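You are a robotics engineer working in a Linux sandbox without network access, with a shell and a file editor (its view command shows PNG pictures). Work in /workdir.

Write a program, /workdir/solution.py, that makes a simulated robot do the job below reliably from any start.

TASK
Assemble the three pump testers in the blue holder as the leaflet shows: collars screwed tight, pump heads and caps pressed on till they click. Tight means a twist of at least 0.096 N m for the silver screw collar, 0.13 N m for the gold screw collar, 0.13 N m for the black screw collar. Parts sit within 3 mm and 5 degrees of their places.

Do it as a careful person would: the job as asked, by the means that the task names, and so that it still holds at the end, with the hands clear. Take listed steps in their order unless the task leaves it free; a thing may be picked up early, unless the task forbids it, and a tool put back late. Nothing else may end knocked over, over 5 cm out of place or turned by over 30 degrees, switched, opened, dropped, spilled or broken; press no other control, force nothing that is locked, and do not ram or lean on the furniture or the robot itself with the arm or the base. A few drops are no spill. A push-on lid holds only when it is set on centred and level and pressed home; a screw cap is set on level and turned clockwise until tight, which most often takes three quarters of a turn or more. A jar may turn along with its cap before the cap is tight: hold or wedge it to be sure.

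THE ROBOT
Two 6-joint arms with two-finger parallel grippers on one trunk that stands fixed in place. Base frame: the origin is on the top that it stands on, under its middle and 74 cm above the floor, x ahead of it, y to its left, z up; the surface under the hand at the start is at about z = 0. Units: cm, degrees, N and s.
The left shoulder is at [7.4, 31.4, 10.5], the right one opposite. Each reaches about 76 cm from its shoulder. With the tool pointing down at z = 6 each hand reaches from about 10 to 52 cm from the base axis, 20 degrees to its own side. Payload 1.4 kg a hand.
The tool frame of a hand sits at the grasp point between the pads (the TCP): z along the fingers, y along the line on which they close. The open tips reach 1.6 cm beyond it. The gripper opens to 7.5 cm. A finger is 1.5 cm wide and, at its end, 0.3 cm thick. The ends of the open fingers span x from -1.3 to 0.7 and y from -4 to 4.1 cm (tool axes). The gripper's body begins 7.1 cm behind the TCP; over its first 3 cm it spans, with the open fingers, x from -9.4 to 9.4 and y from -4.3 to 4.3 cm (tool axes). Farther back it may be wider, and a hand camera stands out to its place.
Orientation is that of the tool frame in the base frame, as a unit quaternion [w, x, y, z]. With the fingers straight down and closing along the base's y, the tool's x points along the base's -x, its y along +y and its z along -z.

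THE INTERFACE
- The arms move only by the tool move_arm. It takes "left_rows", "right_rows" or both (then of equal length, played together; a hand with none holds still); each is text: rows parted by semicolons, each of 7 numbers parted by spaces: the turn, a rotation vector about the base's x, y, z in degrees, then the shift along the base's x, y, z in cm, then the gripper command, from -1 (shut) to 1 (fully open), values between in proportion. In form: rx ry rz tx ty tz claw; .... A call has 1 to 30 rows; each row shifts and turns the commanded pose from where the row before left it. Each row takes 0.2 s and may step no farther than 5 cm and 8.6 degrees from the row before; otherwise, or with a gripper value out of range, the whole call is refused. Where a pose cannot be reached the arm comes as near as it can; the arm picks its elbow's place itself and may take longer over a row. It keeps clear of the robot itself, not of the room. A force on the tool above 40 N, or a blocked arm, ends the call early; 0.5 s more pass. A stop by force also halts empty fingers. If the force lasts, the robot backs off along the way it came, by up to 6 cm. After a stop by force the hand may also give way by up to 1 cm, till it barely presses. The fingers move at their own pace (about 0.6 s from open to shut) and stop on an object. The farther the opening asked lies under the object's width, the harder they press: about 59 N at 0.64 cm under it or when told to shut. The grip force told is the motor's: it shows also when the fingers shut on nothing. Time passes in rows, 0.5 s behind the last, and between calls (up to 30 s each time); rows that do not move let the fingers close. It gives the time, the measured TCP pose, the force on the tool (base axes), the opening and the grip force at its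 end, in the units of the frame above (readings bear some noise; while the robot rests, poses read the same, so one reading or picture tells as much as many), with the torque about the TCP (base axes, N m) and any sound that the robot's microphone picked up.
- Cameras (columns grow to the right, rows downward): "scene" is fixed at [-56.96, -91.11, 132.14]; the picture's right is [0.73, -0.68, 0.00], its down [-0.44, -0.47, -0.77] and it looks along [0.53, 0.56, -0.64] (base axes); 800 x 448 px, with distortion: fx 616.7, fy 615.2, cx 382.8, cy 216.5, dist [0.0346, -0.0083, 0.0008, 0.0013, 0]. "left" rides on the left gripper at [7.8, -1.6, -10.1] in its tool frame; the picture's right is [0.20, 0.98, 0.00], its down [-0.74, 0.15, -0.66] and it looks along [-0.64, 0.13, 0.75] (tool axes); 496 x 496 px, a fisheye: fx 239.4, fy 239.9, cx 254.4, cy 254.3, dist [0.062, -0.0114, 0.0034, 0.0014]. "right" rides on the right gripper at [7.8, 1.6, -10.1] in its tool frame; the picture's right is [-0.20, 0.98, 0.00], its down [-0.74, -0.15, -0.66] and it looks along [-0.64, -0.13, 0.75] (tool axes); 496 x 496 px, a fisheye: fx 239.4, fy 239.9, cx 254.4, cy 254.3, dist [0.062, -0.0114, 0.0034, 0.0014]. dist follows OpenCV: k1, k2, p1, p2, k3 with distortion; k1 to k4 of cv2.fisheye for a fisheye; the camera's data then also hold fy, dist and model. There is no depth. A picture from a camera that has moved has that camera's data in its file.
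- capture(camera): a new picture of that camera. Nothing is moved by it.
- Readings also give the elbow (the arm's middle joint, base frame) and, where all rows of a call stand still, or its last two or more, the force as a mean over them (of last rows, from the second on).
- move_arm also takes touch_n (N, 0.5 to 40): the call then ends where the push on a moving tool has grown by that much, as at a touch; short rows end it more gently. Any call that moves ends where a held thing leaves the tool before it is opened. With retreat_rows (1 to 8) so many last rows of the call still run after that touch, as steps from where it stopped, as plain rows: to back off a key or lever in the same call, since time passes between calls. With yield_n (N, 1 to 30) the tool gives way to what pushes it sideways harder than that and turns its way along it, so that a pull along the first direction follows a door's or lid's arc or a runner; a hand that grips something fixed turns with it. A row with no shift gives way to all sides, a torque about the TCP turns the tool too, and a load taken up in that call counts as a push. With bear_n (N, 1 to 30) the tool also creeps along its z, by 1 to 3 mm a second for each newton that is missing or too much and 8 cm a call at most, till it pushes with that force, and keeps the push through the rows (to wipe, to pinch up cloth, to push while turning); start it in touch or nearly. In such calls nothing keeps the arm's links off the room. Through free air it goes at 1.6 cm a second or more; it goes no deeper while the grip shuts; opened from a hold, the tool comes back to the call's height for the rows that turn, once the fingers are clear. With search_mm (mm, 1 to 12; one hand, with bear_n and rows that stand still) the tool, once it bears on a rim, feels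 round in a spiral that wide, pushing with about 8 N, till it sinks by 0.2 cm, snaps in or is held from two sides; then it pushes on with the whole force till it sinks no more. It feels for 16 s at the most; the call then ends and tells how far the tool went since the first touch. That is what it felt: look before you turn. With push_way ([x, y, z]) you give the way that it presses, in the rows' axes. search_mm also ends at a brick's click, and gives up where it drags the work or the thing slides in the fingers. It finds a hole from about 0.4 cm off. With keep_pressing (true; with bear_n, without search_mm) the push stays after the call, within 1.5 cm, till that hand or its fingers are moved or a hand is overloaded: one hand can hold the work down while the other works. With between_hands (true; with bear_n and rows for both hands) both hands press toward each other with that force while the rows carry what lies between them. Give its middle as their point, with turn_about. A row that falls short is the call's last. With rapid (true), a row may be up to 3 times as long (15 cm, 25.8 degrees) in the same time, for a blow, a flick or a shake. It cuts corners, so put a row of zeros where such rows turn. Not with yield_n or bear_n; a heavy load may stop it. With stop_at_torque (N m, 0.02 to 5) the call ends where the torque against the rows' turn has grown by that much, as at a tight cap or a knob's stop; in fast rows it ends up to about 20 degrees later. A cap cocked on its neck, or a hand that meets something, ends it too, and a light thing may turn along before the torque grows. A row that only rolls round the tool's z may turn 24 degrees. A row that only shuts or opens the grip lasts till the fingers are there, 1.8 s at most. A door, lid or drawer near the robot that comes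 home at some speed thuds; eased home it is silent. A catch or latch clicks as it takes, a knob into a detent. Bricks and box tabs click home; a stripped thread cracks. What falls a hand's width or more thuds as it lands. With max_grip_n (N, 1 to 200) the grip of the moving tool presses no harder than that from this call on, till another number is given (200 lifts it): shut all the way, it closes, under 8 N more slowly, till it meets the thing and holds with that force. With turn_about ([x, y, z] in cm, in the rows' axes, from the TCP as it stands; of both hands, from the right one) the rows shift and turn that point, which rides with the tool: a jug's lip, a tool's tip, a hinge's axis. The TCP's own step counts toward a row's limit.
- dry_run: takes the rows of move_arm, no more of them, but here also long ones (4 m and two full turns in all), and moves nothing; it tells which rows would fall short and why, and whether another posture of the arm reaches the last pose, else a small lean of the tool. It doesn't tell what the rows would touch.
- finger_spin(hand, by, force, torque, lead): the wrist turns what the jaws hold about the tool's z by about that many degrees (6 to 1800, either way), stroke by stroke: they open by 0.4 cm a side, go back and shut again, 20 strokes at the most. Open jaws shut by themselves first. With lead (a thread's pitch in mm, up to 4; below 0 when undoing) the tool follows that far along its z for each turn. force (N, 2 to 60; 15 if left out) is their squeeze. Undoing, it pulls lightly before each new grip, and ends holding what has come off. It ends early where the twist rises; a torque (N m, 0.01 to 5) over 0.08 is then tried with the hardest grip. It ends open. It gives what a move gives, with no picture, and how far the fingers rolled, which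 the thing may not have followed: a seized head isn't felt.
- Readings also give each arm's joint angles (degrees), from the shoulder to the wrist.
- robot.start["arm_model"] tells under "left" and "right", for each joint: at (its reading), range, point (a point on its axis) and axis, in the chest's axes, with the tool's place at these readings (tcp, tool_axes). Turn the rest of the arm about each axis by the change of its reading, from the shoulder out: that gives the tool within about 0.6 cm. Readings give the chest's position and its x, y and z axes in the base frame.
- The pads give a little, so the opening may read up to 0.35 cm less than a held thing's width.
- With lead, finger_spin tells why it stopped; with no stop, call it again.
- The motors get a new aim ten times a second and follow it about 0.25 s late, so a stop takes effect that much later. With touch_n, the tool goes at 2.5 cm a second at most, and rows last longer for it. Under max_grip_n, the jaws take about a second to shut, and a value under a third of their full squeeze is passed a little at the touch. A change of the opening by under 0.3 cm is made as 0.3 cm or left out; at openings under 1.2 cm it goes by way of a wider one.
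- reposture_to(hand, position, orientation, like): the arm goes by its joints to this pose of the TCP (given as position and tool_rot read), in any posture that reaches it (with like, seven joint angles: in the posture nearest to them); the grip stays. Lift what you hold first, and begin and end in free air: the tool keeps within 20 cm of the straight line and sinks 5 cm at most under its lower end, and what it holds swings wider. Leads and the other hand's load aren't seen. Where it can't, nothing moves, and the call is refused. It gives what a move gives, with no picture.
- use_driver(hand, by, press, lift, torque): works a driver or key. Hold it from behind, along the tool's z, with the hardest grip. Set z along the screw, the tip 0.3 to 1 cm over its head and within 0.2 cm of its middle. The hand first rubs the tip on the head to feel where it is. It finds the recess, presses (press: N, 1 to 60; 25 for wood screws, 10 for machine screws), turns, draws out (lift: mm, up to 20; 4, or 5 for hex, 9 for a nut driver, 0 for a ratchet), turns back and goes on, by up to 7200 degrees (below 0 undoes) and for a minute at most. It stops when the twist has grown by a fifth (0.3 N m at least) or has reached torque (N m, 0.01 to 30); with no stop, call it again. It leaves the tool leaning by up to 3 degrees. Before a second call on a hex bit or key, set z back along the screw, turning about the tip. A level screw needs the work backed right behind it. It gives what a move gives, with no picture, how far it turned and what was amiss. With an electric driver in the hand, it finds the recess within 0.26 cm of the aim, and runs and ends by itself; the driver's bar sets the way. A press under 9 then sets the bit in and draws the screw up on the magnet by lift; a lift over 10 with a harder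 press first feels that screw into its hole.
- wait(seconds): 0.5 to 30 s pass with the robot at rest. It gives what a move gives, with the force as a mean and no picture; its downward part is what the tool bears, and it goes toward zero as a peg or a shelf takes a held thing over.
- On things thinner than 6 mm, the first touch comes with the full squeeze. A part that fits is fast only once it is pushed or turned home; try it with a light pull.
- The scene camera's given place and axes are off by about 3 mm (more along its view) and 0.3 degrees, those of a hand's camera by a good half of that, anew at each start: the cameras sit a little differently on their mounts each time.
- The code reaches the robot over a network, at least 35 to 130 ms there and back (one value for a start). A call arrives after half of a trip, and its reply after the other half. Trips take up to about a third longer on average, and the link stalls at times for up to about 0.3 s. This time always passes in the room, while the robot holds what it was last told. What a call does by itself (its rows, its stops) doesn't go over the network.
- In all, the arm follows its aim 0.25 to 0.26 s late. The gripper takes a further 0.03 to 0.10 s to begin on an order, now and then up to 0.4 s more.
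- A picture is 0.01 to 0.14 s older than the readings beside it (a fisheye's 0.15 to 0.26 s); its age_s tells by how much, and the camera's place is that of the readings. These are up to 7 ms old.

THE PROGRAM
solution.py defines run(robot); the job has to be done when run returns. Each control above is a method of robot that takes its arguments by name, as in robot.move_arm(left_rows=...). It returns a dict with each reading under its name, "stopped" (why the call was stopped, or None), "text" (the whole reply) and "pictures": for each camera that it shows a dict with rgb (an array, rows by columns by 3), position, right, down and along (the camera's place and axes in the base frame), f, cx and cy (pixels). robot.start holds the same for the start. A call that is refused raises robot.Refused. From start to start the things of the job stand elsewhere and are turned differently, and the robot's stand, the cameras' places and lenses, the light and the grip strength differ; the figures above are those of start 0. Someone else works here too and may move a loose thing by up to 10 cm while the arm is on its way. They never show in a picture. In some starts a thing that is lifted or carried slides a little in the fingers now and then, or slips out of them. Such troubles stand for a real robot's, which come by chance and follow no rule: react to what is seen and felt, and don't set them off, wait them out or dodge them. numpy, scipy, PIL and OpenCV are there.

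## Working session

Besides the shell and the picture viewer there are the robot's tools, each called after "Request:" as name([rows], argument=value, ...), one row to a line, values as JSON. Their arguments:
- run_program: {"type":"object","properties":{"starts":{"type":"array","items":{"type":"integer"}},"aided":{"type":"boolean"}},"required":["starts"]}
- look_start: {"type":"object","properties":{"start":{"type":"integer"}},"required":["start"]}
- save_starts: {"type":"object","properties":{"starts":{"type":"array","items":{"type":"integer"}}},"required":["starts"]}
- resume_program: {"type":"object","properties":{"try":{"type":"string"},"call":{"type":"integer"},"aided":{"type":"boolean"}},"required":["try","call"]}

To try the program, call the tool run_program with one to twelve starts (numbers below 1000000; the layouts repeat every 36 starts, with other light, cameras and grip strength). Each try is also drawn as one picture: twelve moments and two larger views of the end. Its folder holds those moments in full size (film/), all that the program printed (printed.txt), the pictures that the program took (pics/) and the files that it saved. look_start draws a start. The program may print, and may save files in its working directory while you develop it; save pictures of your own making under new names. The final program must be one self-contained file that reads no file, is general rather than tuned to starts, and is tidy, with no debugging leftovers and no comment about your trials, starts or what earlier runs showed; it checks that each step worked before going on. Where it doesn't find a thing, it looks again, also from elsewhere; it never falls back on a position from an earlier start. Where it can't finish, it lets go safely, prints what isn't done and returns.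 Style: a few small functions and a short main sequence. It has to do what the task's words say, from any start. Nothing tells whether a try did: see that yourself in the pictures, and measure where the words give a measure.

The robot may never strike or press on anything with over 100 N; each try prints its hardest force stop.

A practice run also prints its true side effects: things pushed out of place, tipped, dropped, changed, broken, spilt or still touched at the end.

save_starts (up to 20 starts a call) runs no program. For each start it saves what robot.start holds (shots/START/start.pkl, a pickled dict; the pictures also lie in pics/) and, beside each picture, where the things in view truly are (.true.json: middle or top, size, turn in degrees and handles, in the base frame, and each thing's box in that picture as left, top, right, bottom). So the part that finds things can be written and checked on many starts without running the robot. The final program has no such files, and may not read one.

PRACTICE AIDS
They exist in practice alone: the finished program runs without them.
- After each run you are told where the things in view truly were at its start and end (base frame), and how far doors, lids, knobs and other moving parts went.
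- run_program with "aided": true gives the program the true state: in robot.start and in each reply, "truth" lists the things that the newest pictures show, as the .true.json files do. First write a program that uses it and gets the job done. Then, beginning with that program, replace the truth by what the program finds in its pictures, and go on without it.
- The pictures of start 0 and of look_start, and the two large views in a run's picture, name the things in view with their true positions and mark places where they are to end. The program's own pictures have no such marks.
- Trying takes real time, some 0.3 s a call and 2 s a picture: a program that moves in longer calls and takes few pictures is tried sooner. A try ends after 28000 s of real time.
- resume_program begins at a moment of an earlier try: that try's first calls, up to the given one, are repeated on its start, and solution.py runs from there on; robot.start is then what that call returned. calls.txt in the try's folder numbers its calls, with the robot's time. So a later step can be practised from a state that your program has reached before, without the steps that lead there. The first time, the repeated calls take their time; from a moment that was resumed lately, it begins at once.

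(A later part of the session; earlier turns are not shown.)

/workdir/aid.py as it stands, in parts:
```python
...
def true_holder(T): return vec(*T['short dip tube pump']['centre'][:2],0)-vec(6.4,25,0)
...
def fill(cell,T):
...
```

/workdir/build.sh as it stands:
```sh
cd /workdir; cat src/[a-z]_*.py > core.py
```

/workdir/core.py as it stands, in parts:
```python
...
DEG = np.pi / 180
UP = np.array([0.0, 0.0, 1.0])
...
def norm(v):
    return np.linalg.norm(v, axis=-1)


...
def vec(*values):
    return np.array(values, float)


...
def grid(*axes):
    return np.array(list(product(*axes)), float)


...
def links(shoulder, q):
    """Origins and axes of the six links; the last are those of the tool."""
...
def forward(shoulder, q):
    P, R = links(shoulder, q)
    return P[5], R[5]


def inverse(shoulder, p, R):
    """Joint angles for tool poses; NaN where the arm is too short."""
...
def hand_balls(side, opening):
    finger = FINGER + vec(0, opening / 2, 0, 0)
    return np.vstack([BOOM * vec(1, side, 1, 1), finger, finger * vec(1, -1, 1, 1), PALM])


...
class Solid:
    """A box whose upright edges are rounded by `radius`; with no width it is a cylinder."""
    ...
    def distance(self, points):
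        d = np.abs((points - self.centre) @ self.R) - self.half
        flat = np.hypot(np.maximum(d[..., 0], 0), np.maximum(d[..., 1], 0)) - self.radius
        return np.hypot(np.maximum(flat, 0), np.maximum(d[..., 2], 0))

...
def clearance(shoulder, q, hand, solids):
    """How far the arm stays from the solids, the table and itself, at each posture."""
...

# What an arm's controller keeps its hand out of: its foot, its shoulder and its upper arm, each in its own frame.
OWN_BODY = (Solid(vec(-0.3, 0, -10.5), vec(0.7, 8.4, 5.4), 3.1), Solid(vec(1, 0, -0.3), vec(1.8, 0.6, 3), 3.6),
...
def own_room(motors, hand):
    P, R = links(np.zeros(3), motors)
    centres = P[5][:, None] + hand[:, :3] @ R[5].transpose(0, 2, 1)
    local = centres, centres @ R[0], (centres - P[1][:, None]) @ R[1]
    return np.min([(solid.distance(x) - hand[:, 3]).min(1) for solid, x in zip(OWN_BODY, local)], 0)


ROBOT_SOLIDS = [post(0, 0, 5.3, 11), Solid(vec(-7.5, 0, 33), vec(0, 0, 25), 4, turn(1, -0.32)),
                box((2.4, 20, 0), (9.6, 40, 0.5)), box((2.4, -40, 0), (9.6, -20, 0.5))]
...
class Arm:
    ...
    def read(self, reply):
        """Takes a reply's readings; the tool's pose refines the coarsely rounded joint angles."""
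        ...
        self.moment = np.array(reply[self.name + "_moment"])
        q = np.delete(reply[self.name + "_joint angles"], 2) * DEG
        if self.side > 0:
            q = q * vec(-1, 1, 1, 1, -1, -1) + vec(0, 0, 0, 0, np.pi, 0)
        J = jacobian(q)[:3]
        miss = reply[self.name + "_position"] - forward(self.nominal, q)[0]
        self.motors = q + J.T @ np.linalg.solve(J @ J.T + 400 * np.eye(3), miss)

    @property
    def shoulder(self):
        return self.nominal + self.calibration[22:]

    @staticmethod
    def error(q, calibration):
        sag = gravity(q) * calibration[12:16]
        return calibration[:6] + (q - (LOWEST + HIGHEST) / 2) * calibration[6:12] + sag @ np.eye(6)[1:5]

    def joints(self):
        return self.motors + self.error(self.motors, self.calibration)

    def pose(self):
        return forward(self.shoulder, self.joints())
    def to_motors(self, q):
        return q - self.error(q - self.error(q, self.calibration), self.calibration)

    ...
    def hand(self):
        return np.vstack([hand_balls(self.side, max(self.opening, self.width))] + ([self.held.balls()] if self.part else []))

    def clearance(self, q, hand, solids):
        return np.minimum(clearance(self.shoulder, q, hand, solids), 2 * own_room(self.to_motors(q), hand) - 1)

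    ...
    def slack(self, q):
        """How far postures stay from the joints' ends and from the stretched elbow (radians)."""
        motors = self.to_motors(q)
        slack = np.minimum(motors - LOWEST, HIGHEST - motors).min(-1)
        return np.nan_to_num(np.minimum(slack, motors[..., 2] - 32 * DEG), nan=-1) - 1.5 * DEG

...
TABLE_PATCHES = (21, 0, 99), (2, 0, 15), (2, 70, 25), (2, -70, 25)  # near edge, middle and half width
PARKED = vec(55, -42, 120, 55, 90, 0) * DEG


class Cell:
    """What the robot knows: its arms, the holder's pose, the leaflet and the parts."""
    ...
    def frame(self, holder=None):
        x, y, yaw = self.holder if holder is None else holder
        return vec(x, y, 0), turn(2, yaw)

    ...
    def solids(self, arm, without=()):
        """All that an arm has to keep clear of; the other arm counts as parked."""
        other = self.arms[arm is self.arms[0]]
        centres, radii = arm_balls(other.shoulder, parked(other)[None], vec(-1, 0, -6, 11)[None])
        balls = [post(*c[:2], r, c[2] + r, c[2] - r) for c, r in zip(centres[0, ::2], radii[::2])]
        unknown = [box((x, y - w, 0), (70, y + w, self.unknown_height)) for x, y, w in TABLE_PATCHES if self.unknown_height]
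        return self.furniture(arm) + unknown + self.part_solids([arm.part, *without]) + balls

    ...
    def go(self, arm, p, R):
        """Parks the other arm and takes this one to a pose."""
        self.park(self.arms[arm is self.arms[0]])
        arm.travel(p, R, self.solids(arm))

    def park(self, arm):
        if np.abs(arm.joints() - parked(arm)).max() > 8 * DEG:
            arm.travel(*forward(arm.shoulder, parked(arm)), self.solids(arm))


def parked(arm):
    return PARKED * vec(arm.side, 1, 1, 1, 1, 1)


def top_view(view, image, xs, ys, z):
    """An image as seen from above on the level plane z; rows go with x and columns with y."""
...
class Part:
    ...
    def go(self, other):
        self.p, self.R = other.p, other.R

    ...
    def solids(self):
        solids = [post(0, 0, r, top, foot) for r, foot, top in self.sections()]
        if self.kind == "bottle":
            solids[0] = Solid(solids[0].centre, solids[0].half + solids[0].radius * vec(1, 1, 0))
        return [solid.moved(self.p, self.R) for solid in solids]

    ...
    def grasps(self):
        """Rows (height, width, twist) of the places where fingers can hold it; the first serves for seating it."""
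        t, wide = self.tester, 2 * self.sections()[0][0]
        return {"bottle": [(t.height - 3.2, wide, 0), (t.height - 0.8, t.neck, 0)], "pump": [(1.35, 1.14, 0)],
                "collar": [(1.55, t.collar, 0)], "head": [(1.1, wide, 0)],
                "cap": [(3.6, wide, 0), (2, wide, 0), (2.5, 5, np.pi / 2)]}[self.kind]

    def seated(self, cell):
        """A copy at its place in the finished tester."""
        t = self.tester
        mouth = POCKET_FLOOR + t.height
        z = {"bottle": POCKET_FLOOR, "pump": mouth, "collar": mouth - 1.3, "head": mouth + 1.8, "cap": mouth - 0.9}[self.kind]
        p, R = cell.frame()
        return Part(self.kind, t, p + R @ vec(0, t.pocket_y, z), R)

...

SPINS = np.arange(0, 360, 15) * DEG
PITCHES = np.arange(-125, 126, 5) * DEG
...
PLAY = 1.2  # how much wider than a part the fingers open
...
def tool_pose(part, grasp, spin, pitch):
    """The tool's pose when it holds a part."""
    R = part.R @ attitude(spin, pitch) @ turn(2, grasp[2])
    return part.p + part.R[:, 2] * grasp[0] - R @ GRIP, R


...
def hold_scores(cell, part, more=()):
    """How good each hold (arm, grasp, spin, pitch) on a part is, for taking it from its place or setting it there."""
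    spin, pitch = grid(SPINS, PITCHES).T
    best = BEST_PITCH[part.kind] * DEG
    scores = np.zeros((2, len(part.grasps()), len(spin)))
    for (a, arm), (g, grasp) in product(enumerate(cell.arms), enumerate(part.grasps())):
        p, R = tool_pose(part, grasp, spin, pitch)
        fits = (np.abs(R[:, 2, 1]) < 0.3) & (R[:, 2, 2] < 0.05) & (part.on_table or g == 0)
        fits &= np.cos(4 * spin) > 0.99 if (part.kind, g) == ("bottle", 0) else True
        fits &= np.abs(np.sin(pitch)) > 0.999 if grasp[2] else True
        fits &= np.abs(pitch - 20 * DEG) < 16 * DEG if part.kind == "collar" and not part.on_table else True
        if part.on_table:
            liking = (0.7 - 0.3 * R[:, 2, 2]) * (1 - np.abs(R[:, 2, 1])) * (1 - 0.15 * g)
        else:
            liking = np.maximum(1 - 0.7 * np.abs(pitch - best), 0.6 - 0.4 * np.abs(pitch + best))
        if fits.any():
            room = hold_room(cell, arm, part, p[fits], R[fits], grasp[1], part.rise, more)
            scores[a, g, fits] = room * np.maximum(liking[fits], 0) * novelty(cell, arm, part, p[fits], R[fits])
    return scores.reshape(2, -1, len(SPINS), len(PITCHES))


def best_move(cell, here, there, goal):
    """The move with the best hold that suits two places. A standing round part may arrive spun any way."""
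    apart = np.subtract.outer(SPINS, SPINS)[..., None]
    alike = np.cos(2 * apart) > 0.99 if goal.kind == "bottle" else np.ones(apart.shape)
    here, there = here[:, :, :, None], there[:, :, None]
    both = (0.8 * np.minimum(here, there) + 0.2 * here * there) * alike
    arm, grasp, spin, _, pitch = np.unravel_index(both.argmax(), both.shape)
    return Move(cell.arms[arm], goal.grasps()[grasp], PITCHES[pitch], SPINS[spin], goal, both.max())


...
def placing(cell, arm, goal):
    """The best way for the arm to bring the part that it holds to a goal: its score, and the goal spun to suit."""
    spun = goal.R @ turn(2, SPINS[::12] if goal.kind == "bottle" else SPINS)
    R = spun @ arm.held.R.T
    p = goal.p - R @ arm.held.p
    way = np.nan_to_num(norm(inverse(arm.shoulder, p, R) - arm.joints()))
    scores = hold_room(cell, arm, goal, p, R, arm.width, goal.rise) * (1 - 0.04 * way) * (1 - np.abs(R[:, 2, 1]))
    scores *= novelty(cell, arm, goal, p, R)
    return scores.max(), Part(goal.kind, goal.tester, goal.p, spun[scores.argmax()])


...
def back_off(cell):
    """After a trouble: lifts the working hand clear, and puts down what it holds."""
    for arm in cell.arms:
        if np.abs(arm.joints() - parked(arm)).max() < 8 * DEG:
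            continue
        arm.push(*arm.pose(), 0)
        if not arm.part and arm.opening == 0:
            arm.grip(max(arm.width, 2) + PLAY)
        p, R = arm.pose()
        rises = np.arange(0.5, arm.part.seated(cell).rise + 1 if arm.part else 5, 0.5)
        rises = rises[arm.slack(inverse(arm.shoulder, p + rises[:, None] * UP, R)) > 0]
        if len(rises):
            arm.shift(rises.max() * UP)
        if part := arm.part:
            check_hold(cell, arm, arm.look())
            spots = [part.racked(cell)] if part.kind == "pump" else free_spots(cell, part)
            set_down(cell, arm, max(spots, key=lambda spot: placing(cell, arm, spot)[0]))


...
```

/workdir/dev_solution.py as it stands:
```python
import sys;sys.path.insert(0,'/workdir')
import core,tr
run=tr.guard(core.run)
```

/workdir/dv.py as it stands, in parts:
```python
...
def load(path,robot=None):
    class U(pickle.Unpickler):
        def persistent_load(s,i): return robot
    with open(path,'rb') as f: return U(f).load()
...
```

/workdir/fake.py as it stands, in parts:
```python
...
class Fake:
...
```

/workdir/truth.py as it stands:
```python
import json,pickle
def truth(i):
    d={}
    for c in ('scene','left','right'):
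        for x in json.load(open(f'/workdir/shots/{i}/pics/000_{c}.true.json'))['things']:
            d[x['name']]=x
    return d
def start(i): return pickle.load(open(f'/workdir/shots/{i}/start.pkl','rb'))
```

```bash
cd /workdir
python3 - <<'E'
s=open('src/a_base.py').read()
a=s.index("# What an arm's controller keeps"); b=s.index('ROBOT_SOLIDS =')
s=s[:a]+'''# What the controller keeps a hand out of: an arm's foot, its shoulder and its upper arm, each in its own frame.
KEEP_OUT = (Solid(vec(-0.3, 0, -10.5), vec(0.7, 8.4, 5.4), 3.1), Solid(vec(1, 0, -0.3), vec(1.8, 0.6, 3), 3.6),
            Solid(vec(-2.3, 0, 11.6), vec(0, 2.7, 17), 4.3))
PARKED = vec(55, -42, 120, 55, 90, 0) * DEG


def parked(side):
    return PARKED * vec(side, 1, 1, 1, 1, 1)


def allowed_room(side, motors, hand):
    """How far a hand stays from where the controller stops it, at its own arm or at the other, parked one."""
    p, R = forward(np.zeros(3), motors)
    centres, room = p[:, None] + hand[:, :3] @ R.transpose(0, 2, 1), []
    for points, posture in (centres, motors), (centres + vec(0, 60 * side, 0), parked(-side)[None]):
        P, R = links(np.zeros(3), posture)
        local = points, points @ R[0], (points - P[1][:, None]) @ R[1]
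        room += [(solid.distance(x) - hand[:, 3]).min(1) for solid, x in zip(KEEP_OUT, local)]
    return np.min(room, 0)


'''+s[b:]
open('src/a_base.py','w').write(s)
s=open('src/b_arm.py').read()
s=s.replace("np.minimum(clearance(self.shoulder, q, hand, solids), 2 * own_room(self.to_motors(q), hand) - 1)","np.minimum(clearance(self.shoulder, q, hand, solids), 1.3 * allowed_room(self.side, self.to_motors(q), hand) - 0.1)")
s=s.replace('''    def joints(self):
''','''    @property
    def is_parked(self):
        return np.abs(self.joints() - parked(self.side)).max() < 8 * DEG

    def joints(self):
''')
open('src/b_arm.py','w').write(s)
s=open('src/c_cell.py').read()
s=s.replace("PARKED = vec(55, -42, 120, 55, 90, 0) * DEG\n","")
s=s.replace('''def parked(arm):
    return PARKED * vec(arm.side, 1, 1, 1, 1, 1)


''','')
s=s.replace("if np.abs(arm.joints() - parked(arm)).max() > 8 * DEG:","if not arm.is_parked:")
s=s.replace("parked(arm)","parked(arm.side)").replace("parked(other)","parked(other.side)")
open('src/c_cell.py','w').write(s)
s=open('src/h_main.py').read()
s=s.replace("if np.abs(arm.joints() - parked(arm)).max() < 8 * DEG:","if arm.is_parked:")
open('src/h_main.py','w').write(s)
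E
sh build.sh; grep -n "parked" core.py | cut -c1-140; (python3 m1.py 31 26 6 > o1.txt 2>&1 & python3 m1.py 16 0 10 > o2.txt 2>&1; wait); cat o1.txt o2.txt
```

```text
224:def parked(side):
229:    """How far a hand stays from where the controller stops it, at its own arm or at the other, parked one."""
232:    for points, posture in (centres, motors), (centres + vec(0, 60 * side, 0), parked(-side)[None]):
379:    def is_parked(self):
380:        return np.abs(self.joints() - parked(self.side)).max() < 8 * DEG
667:        """All that an arm has to keep clear of; the other arm counts as parked."""
669:        centres, radii = arm_balls(other.shoulder, parked(other.side)[None], vec(-1, 0, -6, 11)[None])
683:        if not arm.is_parked:
684:            arm.travel(*forward(arm.shoulder, parked(arm.side)), self.solids(arm))
709:        arm.swing(parked(arm.side))
1796:        if arm.is_parked:
31
    18s
    cleanser head left 0.04 at [12.9 26.7  0.8]
26
    37s
    serum head left 0.44 at [11.4 23.7  0.8]
    foundation cap left 0.60 at [20.3 20.6  1.6] -> [17.5 61.7  1.6]
    serum cap left 0.49 at [19.5 30.7  1.4] -> [18.9 55.1  1.4]
6
    43s
    foundation bottle left 0.28 at [ 15.7 -29.5   4.6] -> [30.5 -9.8  4.6]
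    serum cap left 0.47 at [16.6  0.3  1.4] -> [19.9 44.3  1.4]
    cleanser cap left 0.17 at [33.   7.8  1.7] -> [ 19.4 -10.1   1.7]
16 missing ['cleanser pump']
16
    31s
    cleanser cap E left 0.15 at [37.3 10.4  1.7] -> [18.9 36.6  1.7]
    foundation cap right 0.60 at [14.7  6.4  1.6] -> [ 25.1 -25.3   1.6]
0
    29s
    foundation cap E left 0.20 at [37.5 29.1  1.6] -> [18.4  0.7  1.6]
    cleanser cap left 0.39 at [38.  17.4  1.7] -> [17.8 16.9  1.7]
10
    34s
    serum cap left 0.59 at [18.5 36.5  1.4] -> [18.2 44.1  1.4]
    cleanser cap right 0.27 at [24.   6.2  1.7] -> [ 32.1 -23.7   1.7]
```

```bash
cd /workdir; cat > n4.py <<'E'
import sys,time
from core import *
import core,aid,dv,os
from fake import Fake
from truth import truth
np.set_printoptions(precision=1,suppress=True,linewidth=200)
i=int(sys.argv[1]); name=sys.argv[2]; done=sys.argv[3].split(',') if len(sys.argv)>3 else []
r=Fake(i); cell=Cell(r); T=truth(i); T.update(dv.load(f'cells/{i}.pkl')[1] if os.path.exists(f'cells/{i}.pkl') else {}); h=aid.true_holder(T); cell.holder=vec(h[0],h[1],0); aid.fill(cell,T); cell.unknown_height=0
cell.parts=[p for p in cell.parts if p.p is not None]
part=[p for p in cell.parts if str(p)==name][0]
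for p in cell.parts:
    if p.kind in done and p is not part: p.go(p.seated(cell))
print('holder',cell.holder,'leaflet',cell.leaflet,[(str(p),p.middle) for p in cell.parts if norm(p.middle-part.middle)<13])
spin,pitch=grid(np.arange(0,360,5)*DEG,np.arange(-125,126,2.5)*DEG).T
for arm in cell.arms:
  for g,grasp in enumerate(part.grasps()):
    p,R=tool_pose(part,grasp,spin,pitch); ok=(np.abs(R[:,2,1])<0.3)&(R[:,2,2]<0.05)
    if (part.kind,g)==('bottle',0): ok&=np.cos(4*spin)>0.99
    if grasp[2]: ok&=np.abs(np.sin(pitch))>0.999
    hand=hand_balls(arm.side,grasp[1]+PLAY); solids=cell.solids(arm,[part]); cols=[]
    q=[inverse(arm.shoulder,p+UP*z,R) for z in (0,2,4)]
    sl=np.array([arm.slack(x)/DEG for x in q]); ok&=(sl[0]>-1.5)
    if not ok.any(): continue
    cl=np.array([clearance(arm.shoulder,np.nan_to_num(x[ok]),hand,solids) for x in q]); al=np.array([allowed_room(arm.side,np.nan_to_num(arm.to_motors(x[ok])),hand) for x in q]); sl=sl[:,ok]
    for zs in (1,3):
      sc=np.minimum(np.minimum(cl[:zs].min(0),al[:zs].min(0)+0.4),sl[:zs].min(0)/4+0.4)
      for k in np.argsort(-sc)[:3]: print(arm.name,g,zs,'spin %.0f pitch %.0f'%(spin[ok][k]/DEG,pitch[ok][k]/DEG),'slack',sl[:,k],'clear',cl[:,k],'allowed',al[:,k],'q',q[0][ok][k]/DEG)
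E
python3 n4.py 31 "cleanser head" bottle,pump,collar,head
```

```text
holder [31.6 18.   0. ] leaflet [43.8 -5.   0. ] [('cleanser head', array([12.9, 26.7,  0.8])), ('serum cap', array([17.3, 16.5,  1.4]))]
left 0 1 spin 145 pitch -30 slack [22.4 16.5 10.8] clear [0.7 0.7 0.7] allowed [ 0.3  0.2 -0.1] q [ 14.1  -0.7 144.7  64.  101.2 -20.1]
left 0 1 spin 145 pitch -28 slack [21.6 16.8 11.1] clear [0.7 0.7 0.7] allowed [ 0.4  0.  -0.1] q [ 13.4  -3.8 145.6  63.7 100.7 -21.2]
left 0 1 spin 145 pitch -25 slack [20.7 17.1 11.4] clear [0.6 0.6 0.6] allowed [ 0.2 -0.1 -0.2] q [ 12.5  -6.9 146.5  63.4 100.1 -22.4]
left 0 3 spin 140 pitch -28 slack [22.5 16.7 11.1] clear [0.7 0.7 0.7] allowed [0.1 0.3 0.1] q [ 10.2  -2.7 144.7  63.8  99.9 -19.6]
left 0 3 spin 140 pitch -25 slack [21.6 17.  11.4] clear [0.7 0.7 0.7] allowed [ 0.1  0.2 -0. ] q [  9.4  -5.8 145.6  63.5  99.4 -20.7]
left 0 3 spin 145 pitch -30 slack [22.4 16.5 10.8] clear [0.7 0.7 0.7] allowed [ 0.3  0.2 -0.1] q [ 14.1  -0.7 144.7  64.  101.2 -20.1]
right 0 1 spin 75 pitch -32 slack [  1.   -5.  -58.8] clear [0.5 1.8 9.9] allowed [ 0.7 -0.1 24.9] q [ 70.1  67.6  35.6  68.6  58.4 105.5]
right 0 1 spin 75 pitch -35 slack [ 4.2 -0.6 -8.5] clear [0.4 1.8 1.8] allowed [ 0.8 -0.1 -0.3] q [ 69.6  66.7  38.7  66.   56.  105.2]
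right 0 1 spin 70 pitch -30 slack [4.8 4.8 1.9] clear [0.3 1.6 1.6] allowed [ 0.7 -0.  -0.3] q [ 71.1  61.6  46.   61.7  61.8 111.7]
right 0 3 spin 70 pitch -30 slack [4.8 4.8 1.9] clear [0.3 1.6 1.6] allowed [ 0.7 -0.  -0.3] q [ 71.1  61.6  46.   61.7  61.8 111.7]
right 0 3 spin 65 pitch -28 slack [-1.3 -1.3 -1.3] clear [0.2 1.5 1.5] allowed [ 0.8  0.1 -0.2] q [ 72.1  57.7  52.3  57.5  65.3 117.8]
right 0 3 spin 70 pitch -32 slack [4.9 4.9 4.9] clear [0.  1.6 1.6] allowed [ 0.8 -0.  -0.3] q [ 70.5  60.8  49.   58.8  59.4 111.6]
```

```bash
cd /workdir
python3 - <<'E'
s=open('src/f_plan.py').read()
s=s.replace("SPINS = np.arange(0, 360, 15) * DEG","SPINS = np.arange(0, 360, 7.5) * DEG")
s=s.replace('SPINS[::12] if goal.kind == "bottle"','(0, np.pi) if goal.kind == "bottle"')
s=s.replace("np.cos(4 * spin) > 0.99","np.cos(4 * spin) > 0.999").replace("np.cos(2 * apart) > 0.99","np.cos(2 * apart) > 0.999")
open('src/f_plan.py','w').write(s)
E
sh build.sh; cp dev_solution.py solution.py; (python3 m1.py 31 > o1.txt 2>&1 & python3 m1.py 26 > o2.txt 2>&1; wait); cat o1.txt o2.txt; python3 -m pyflakes core.py 2>&1 | head; python3 -c "import tr"
```

```text
31
    33s
    cleanser head left 0.11 at [12.9 26.7  0.8]
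26
    69s
    serum head left 0.44 at [11.4 23.7  0.8]
    foundation cap left 0.60 at [20.3 20.6  1.6] -> [24.5 47.5  1.6]
    serum cap left 0.49 at [19.5 30.7  1.4] -> [17.5 61.7  1.4]
python3.13: No module named pyflakes
```

Request:
run_program(starts=[62,37], aided=true)

```text
start 62: the program ran to its end; ended at 2025 s after 1138 calls; force stops 0; side effects: none; picture: runs/030_start62/film.png
truly, at the start (base frame, cm): serum tester bottle middle [23.3, -3.5, 4.1], turned -11.0 degrees; short dip tube pump middle [38.0, 43.0, 8.5], turned -90.0 degrees; foundation tester bottle middle [12.6, -8.6, 4.6], turned 76.0 degrees; medium dip tube pump middle [38.0, 55.0, 8.0], turned -90.0 degrees; cleanser tester bottle middle [36.5, -4.7, 5.3], turned -144.0 degrees; long dip tube pump middle [38.0, 49.0, 7.3], turned -90.0 degrees; silver screw collar middle [34.7, -15.7, 0.9], turned -122.0 degrees; silver pump head middle [11.4, 23.7, 0.8], turned 169.0 degrees; silver rimmed cap middle [19.5, 30.7, 1.4], turned -161.0 degrees; gold screw collar middle [15.7, 11.4, 0.9], turned 78.0 degrees; gold pump head middle [15.3, 46.4, 0.8], turned 96.0 degrees; gold rimmed cap middle [20.3, 20.6, 1.6], turned 40.0 degrees; black screw collar middle [17.7, -18.1, 0.9], turned -41.0 degrees; black pump head middle [23.0, 40.8, 0.8], turned -46.0 degrees; black rimmed cap middle [27.8, -20.2, 1.8], turned 173.0 degrees; tester leaflet middle [51.7, -2.8, 13.3], turned -90.0 degrees
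truly, at the end (base frame, cm): serum tester bottle middle [31.6, 26.6, 4.7], turned 90.0 degrees; foundation tester bottle middle [31.6, 18.0, 5.2], turned 90.0 degrees; medium dip tube pump middle [31.6, 18.0, 6.9], turned -171.0 degrees; cleanser tester bottle middle [31.6, 9.5, 5.9], turned -91.0 degrees; long dip tube pump middle [31.6, 9.5, 7.6], turned -172.0 degrees; silver screw collar middle [31.6, 26.6, 8.4], turned -52.0 degrees; silver rimmed cap middle [31.6, 26.5, 10.6], turned 82.0 degrees; gold screw collar middle [31.6, 18.0, 9.4], turned 107.0 degrees; gold rimmed cap middle [31.6, 18.0, 11.4], turned -144.0 degrees; black screw collar middle [31.6, 9.5, 10.8], turned -27.0 degrees; black pump head middle [31.6, 9.5, 13.8], turned -112.0 degrees; black rimmed cap middle [31.6, 9.5, 12.8], turned 106.0 degrees; carton leaflet middle [50.9, 41.0, 13.3], turned 90.0 degrees
truly, parts that move: brown shipping carton left top flap turns from 90 (shut) to 0 (open) degrees: 0 at the start, 0 to 0 on the way, 0 at the end; brown shipping carton left wall turns from 90 (shut) to 0 (open) degrees: 2 at the start, 2 to 2 on the way, 2 at the end; brown shipping carton back top flap turns from 90 (shut) to 0 (open) degrees: 0 at the start, 0 to 0 on the way, 0 at the end
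[574 998] Trying again: the fingers are held up on their way to the serum collar.
[1040 1860] Trying again: the serum cap does not click.
[1045 1865] Trying again: the left arm was stopped on its way: None.
[1050 1871] Trying again: the serum cap slipped out of the fingers.
[1135 2014] Stopping: the serum cap is not to be found.
[1138 2025] Not done: serum cap
[1138 2025] sbo1 fbo0 cbo0 spu0 fpu0 cpu0 fco1 cco3 sco2 fhe0 che0 she8 cca0 fca3 cpu 168

start 37: the program ran to its end; ended at 1904 s after 1063 calls; force stops 1, the hardest at 44 N; side effects: none; picture: runs/030_start37/film.png
truly, at the start (base frame, cm): serum tester bottle middle [39.6, -30.7, 4.1], turned 74.0 degrees; short dip tube pump middle [38.0, 43.0, 8.5], turned -90.0 degrees; foundation tester bottle middle [12.1, -9.9, 4.6], turned 68.0 degrees; medium dip tube pump middle [38.0, 55.0, 8.0], turned -90.0 degrees; cleanser tester bottle middle [30.8, -4.4, 5.3], turned 118.0 degrees; long dip tube pump middle [38.0, 49.0, 7.3], turned -90.0 degrees; silver screw collar middle [26.1, -22.2, 0.9], turned -108.0 degrees; silver rimmed cap middle [14.8, 50.4, 1.4], turned -117.0 degrees; gold screw collar middle [14.0, 22.7, 0.9], turned 14.0 degrees; gold pump head middle [21.3, 32.5, 0.8], turned -141.0 degrees; gold rimmed cap middle [23.1, 44.4, 1.6], turned 106.0 degrees; black screw collar middle [15.2, -3.0, 0.9], turned -52.0 degrees; black pump head middle [14.3, 16.8, 0.8], turned -91.0 degrees; black rimmed cap middle [31.7, -33.9, 1.8], turned 106.0 degrees; tester leaflet middle [47.5, -4.6, 13.3], turned -92.0 degrees; carton leaflet middle [50.6, 41.0, 13.3], turned 90.0 degrees
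truly, at the end (base frame, cm): serum tester bottle middle [31.5, 26.5, 4.7], turned -90.0 degrees; short dip tube pump middle [31.6, 26.5, 6.5], turned -134.0 degrees; foundation tester bottle middle [31.6, 18.0, 5.2], turned 90.0 degrees; medium dip tube pump middle [31.6, 18.0, 6.9], turned -172.0 degrees; cleanser tester bottle middle [31.7, 9.6, 5.9], turned 90.0 degrees; long dip tube pump middle [31.7, 9.6, 7.6], turned -161.0 degrees; silver screw collar middle [31.5, 26.5, 8.4], turned -64.0 degrees; silver pump head middle [31.6, 26.5, 11.4], turned 138.0 degrees; silver rimmed cap middle [45.0, 52.0, 1.7], turned -88.0 degrees; gold screw collar middle [31.6, 18.0, 9.4], turned 44.0 degrees; gold pump head middle [31.6, 18.0, 12.4], turned -178.0 degrees; gold rimmed cap middle [31.6, 18.0, 11.4], turned 117.0 degrees; black screw collar middle [31.7, 9.6, 10.8], turned -66.0 degrees; black pump head middle [31.7, 9.6, 13.8], turned -87.0 degrees; black rimmed cap middle [31.7, 9.6, 12.8], turned -89.0 degrees; tester leaflet middle [47.5, -4.6, 13.3], turned -92.0 degrees
truly, parts that move: brown shipping carton back top flap turns from 90 (shut) to 0 (open) degrees: 0 at the start, 0 to 0 on the way, 0 at the end; brown shipping carton left top flap turns from 90 (shut) to 0 (open) degrees: 0 at the start, 0 to 0 on the way, 0 at the end; brown shipping carton front top flap turns from 90 (shut) to 0 (open) degrees: 0 at the start, 0 to 0 on the way, 0 at the end
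[807 1406] Trying again: the cleanser head is not where it was.
[1027 1806] Trying again: the serum cap does not click.
[1032 1813] Trying again: the serum cap slipped out of the fingers.
[1059 1849] Trying again: no way to take hold of the serum cap.
[1061 1872] Trying again: no way to take hold of the serum cap.
[1062 1888] Trying again: no way to take hold of the serum cap.
[1063 1904] Trying again: no way to take hold of the serum cap.
[1063 1904] DEV ABORT
[1063 1904] fbo1 cbo0 sbo0 spu0 fpu0 cpu0 cco1 sco2 fco1 she2 fhe0 che0 cca0 fca1 cpu 202
```

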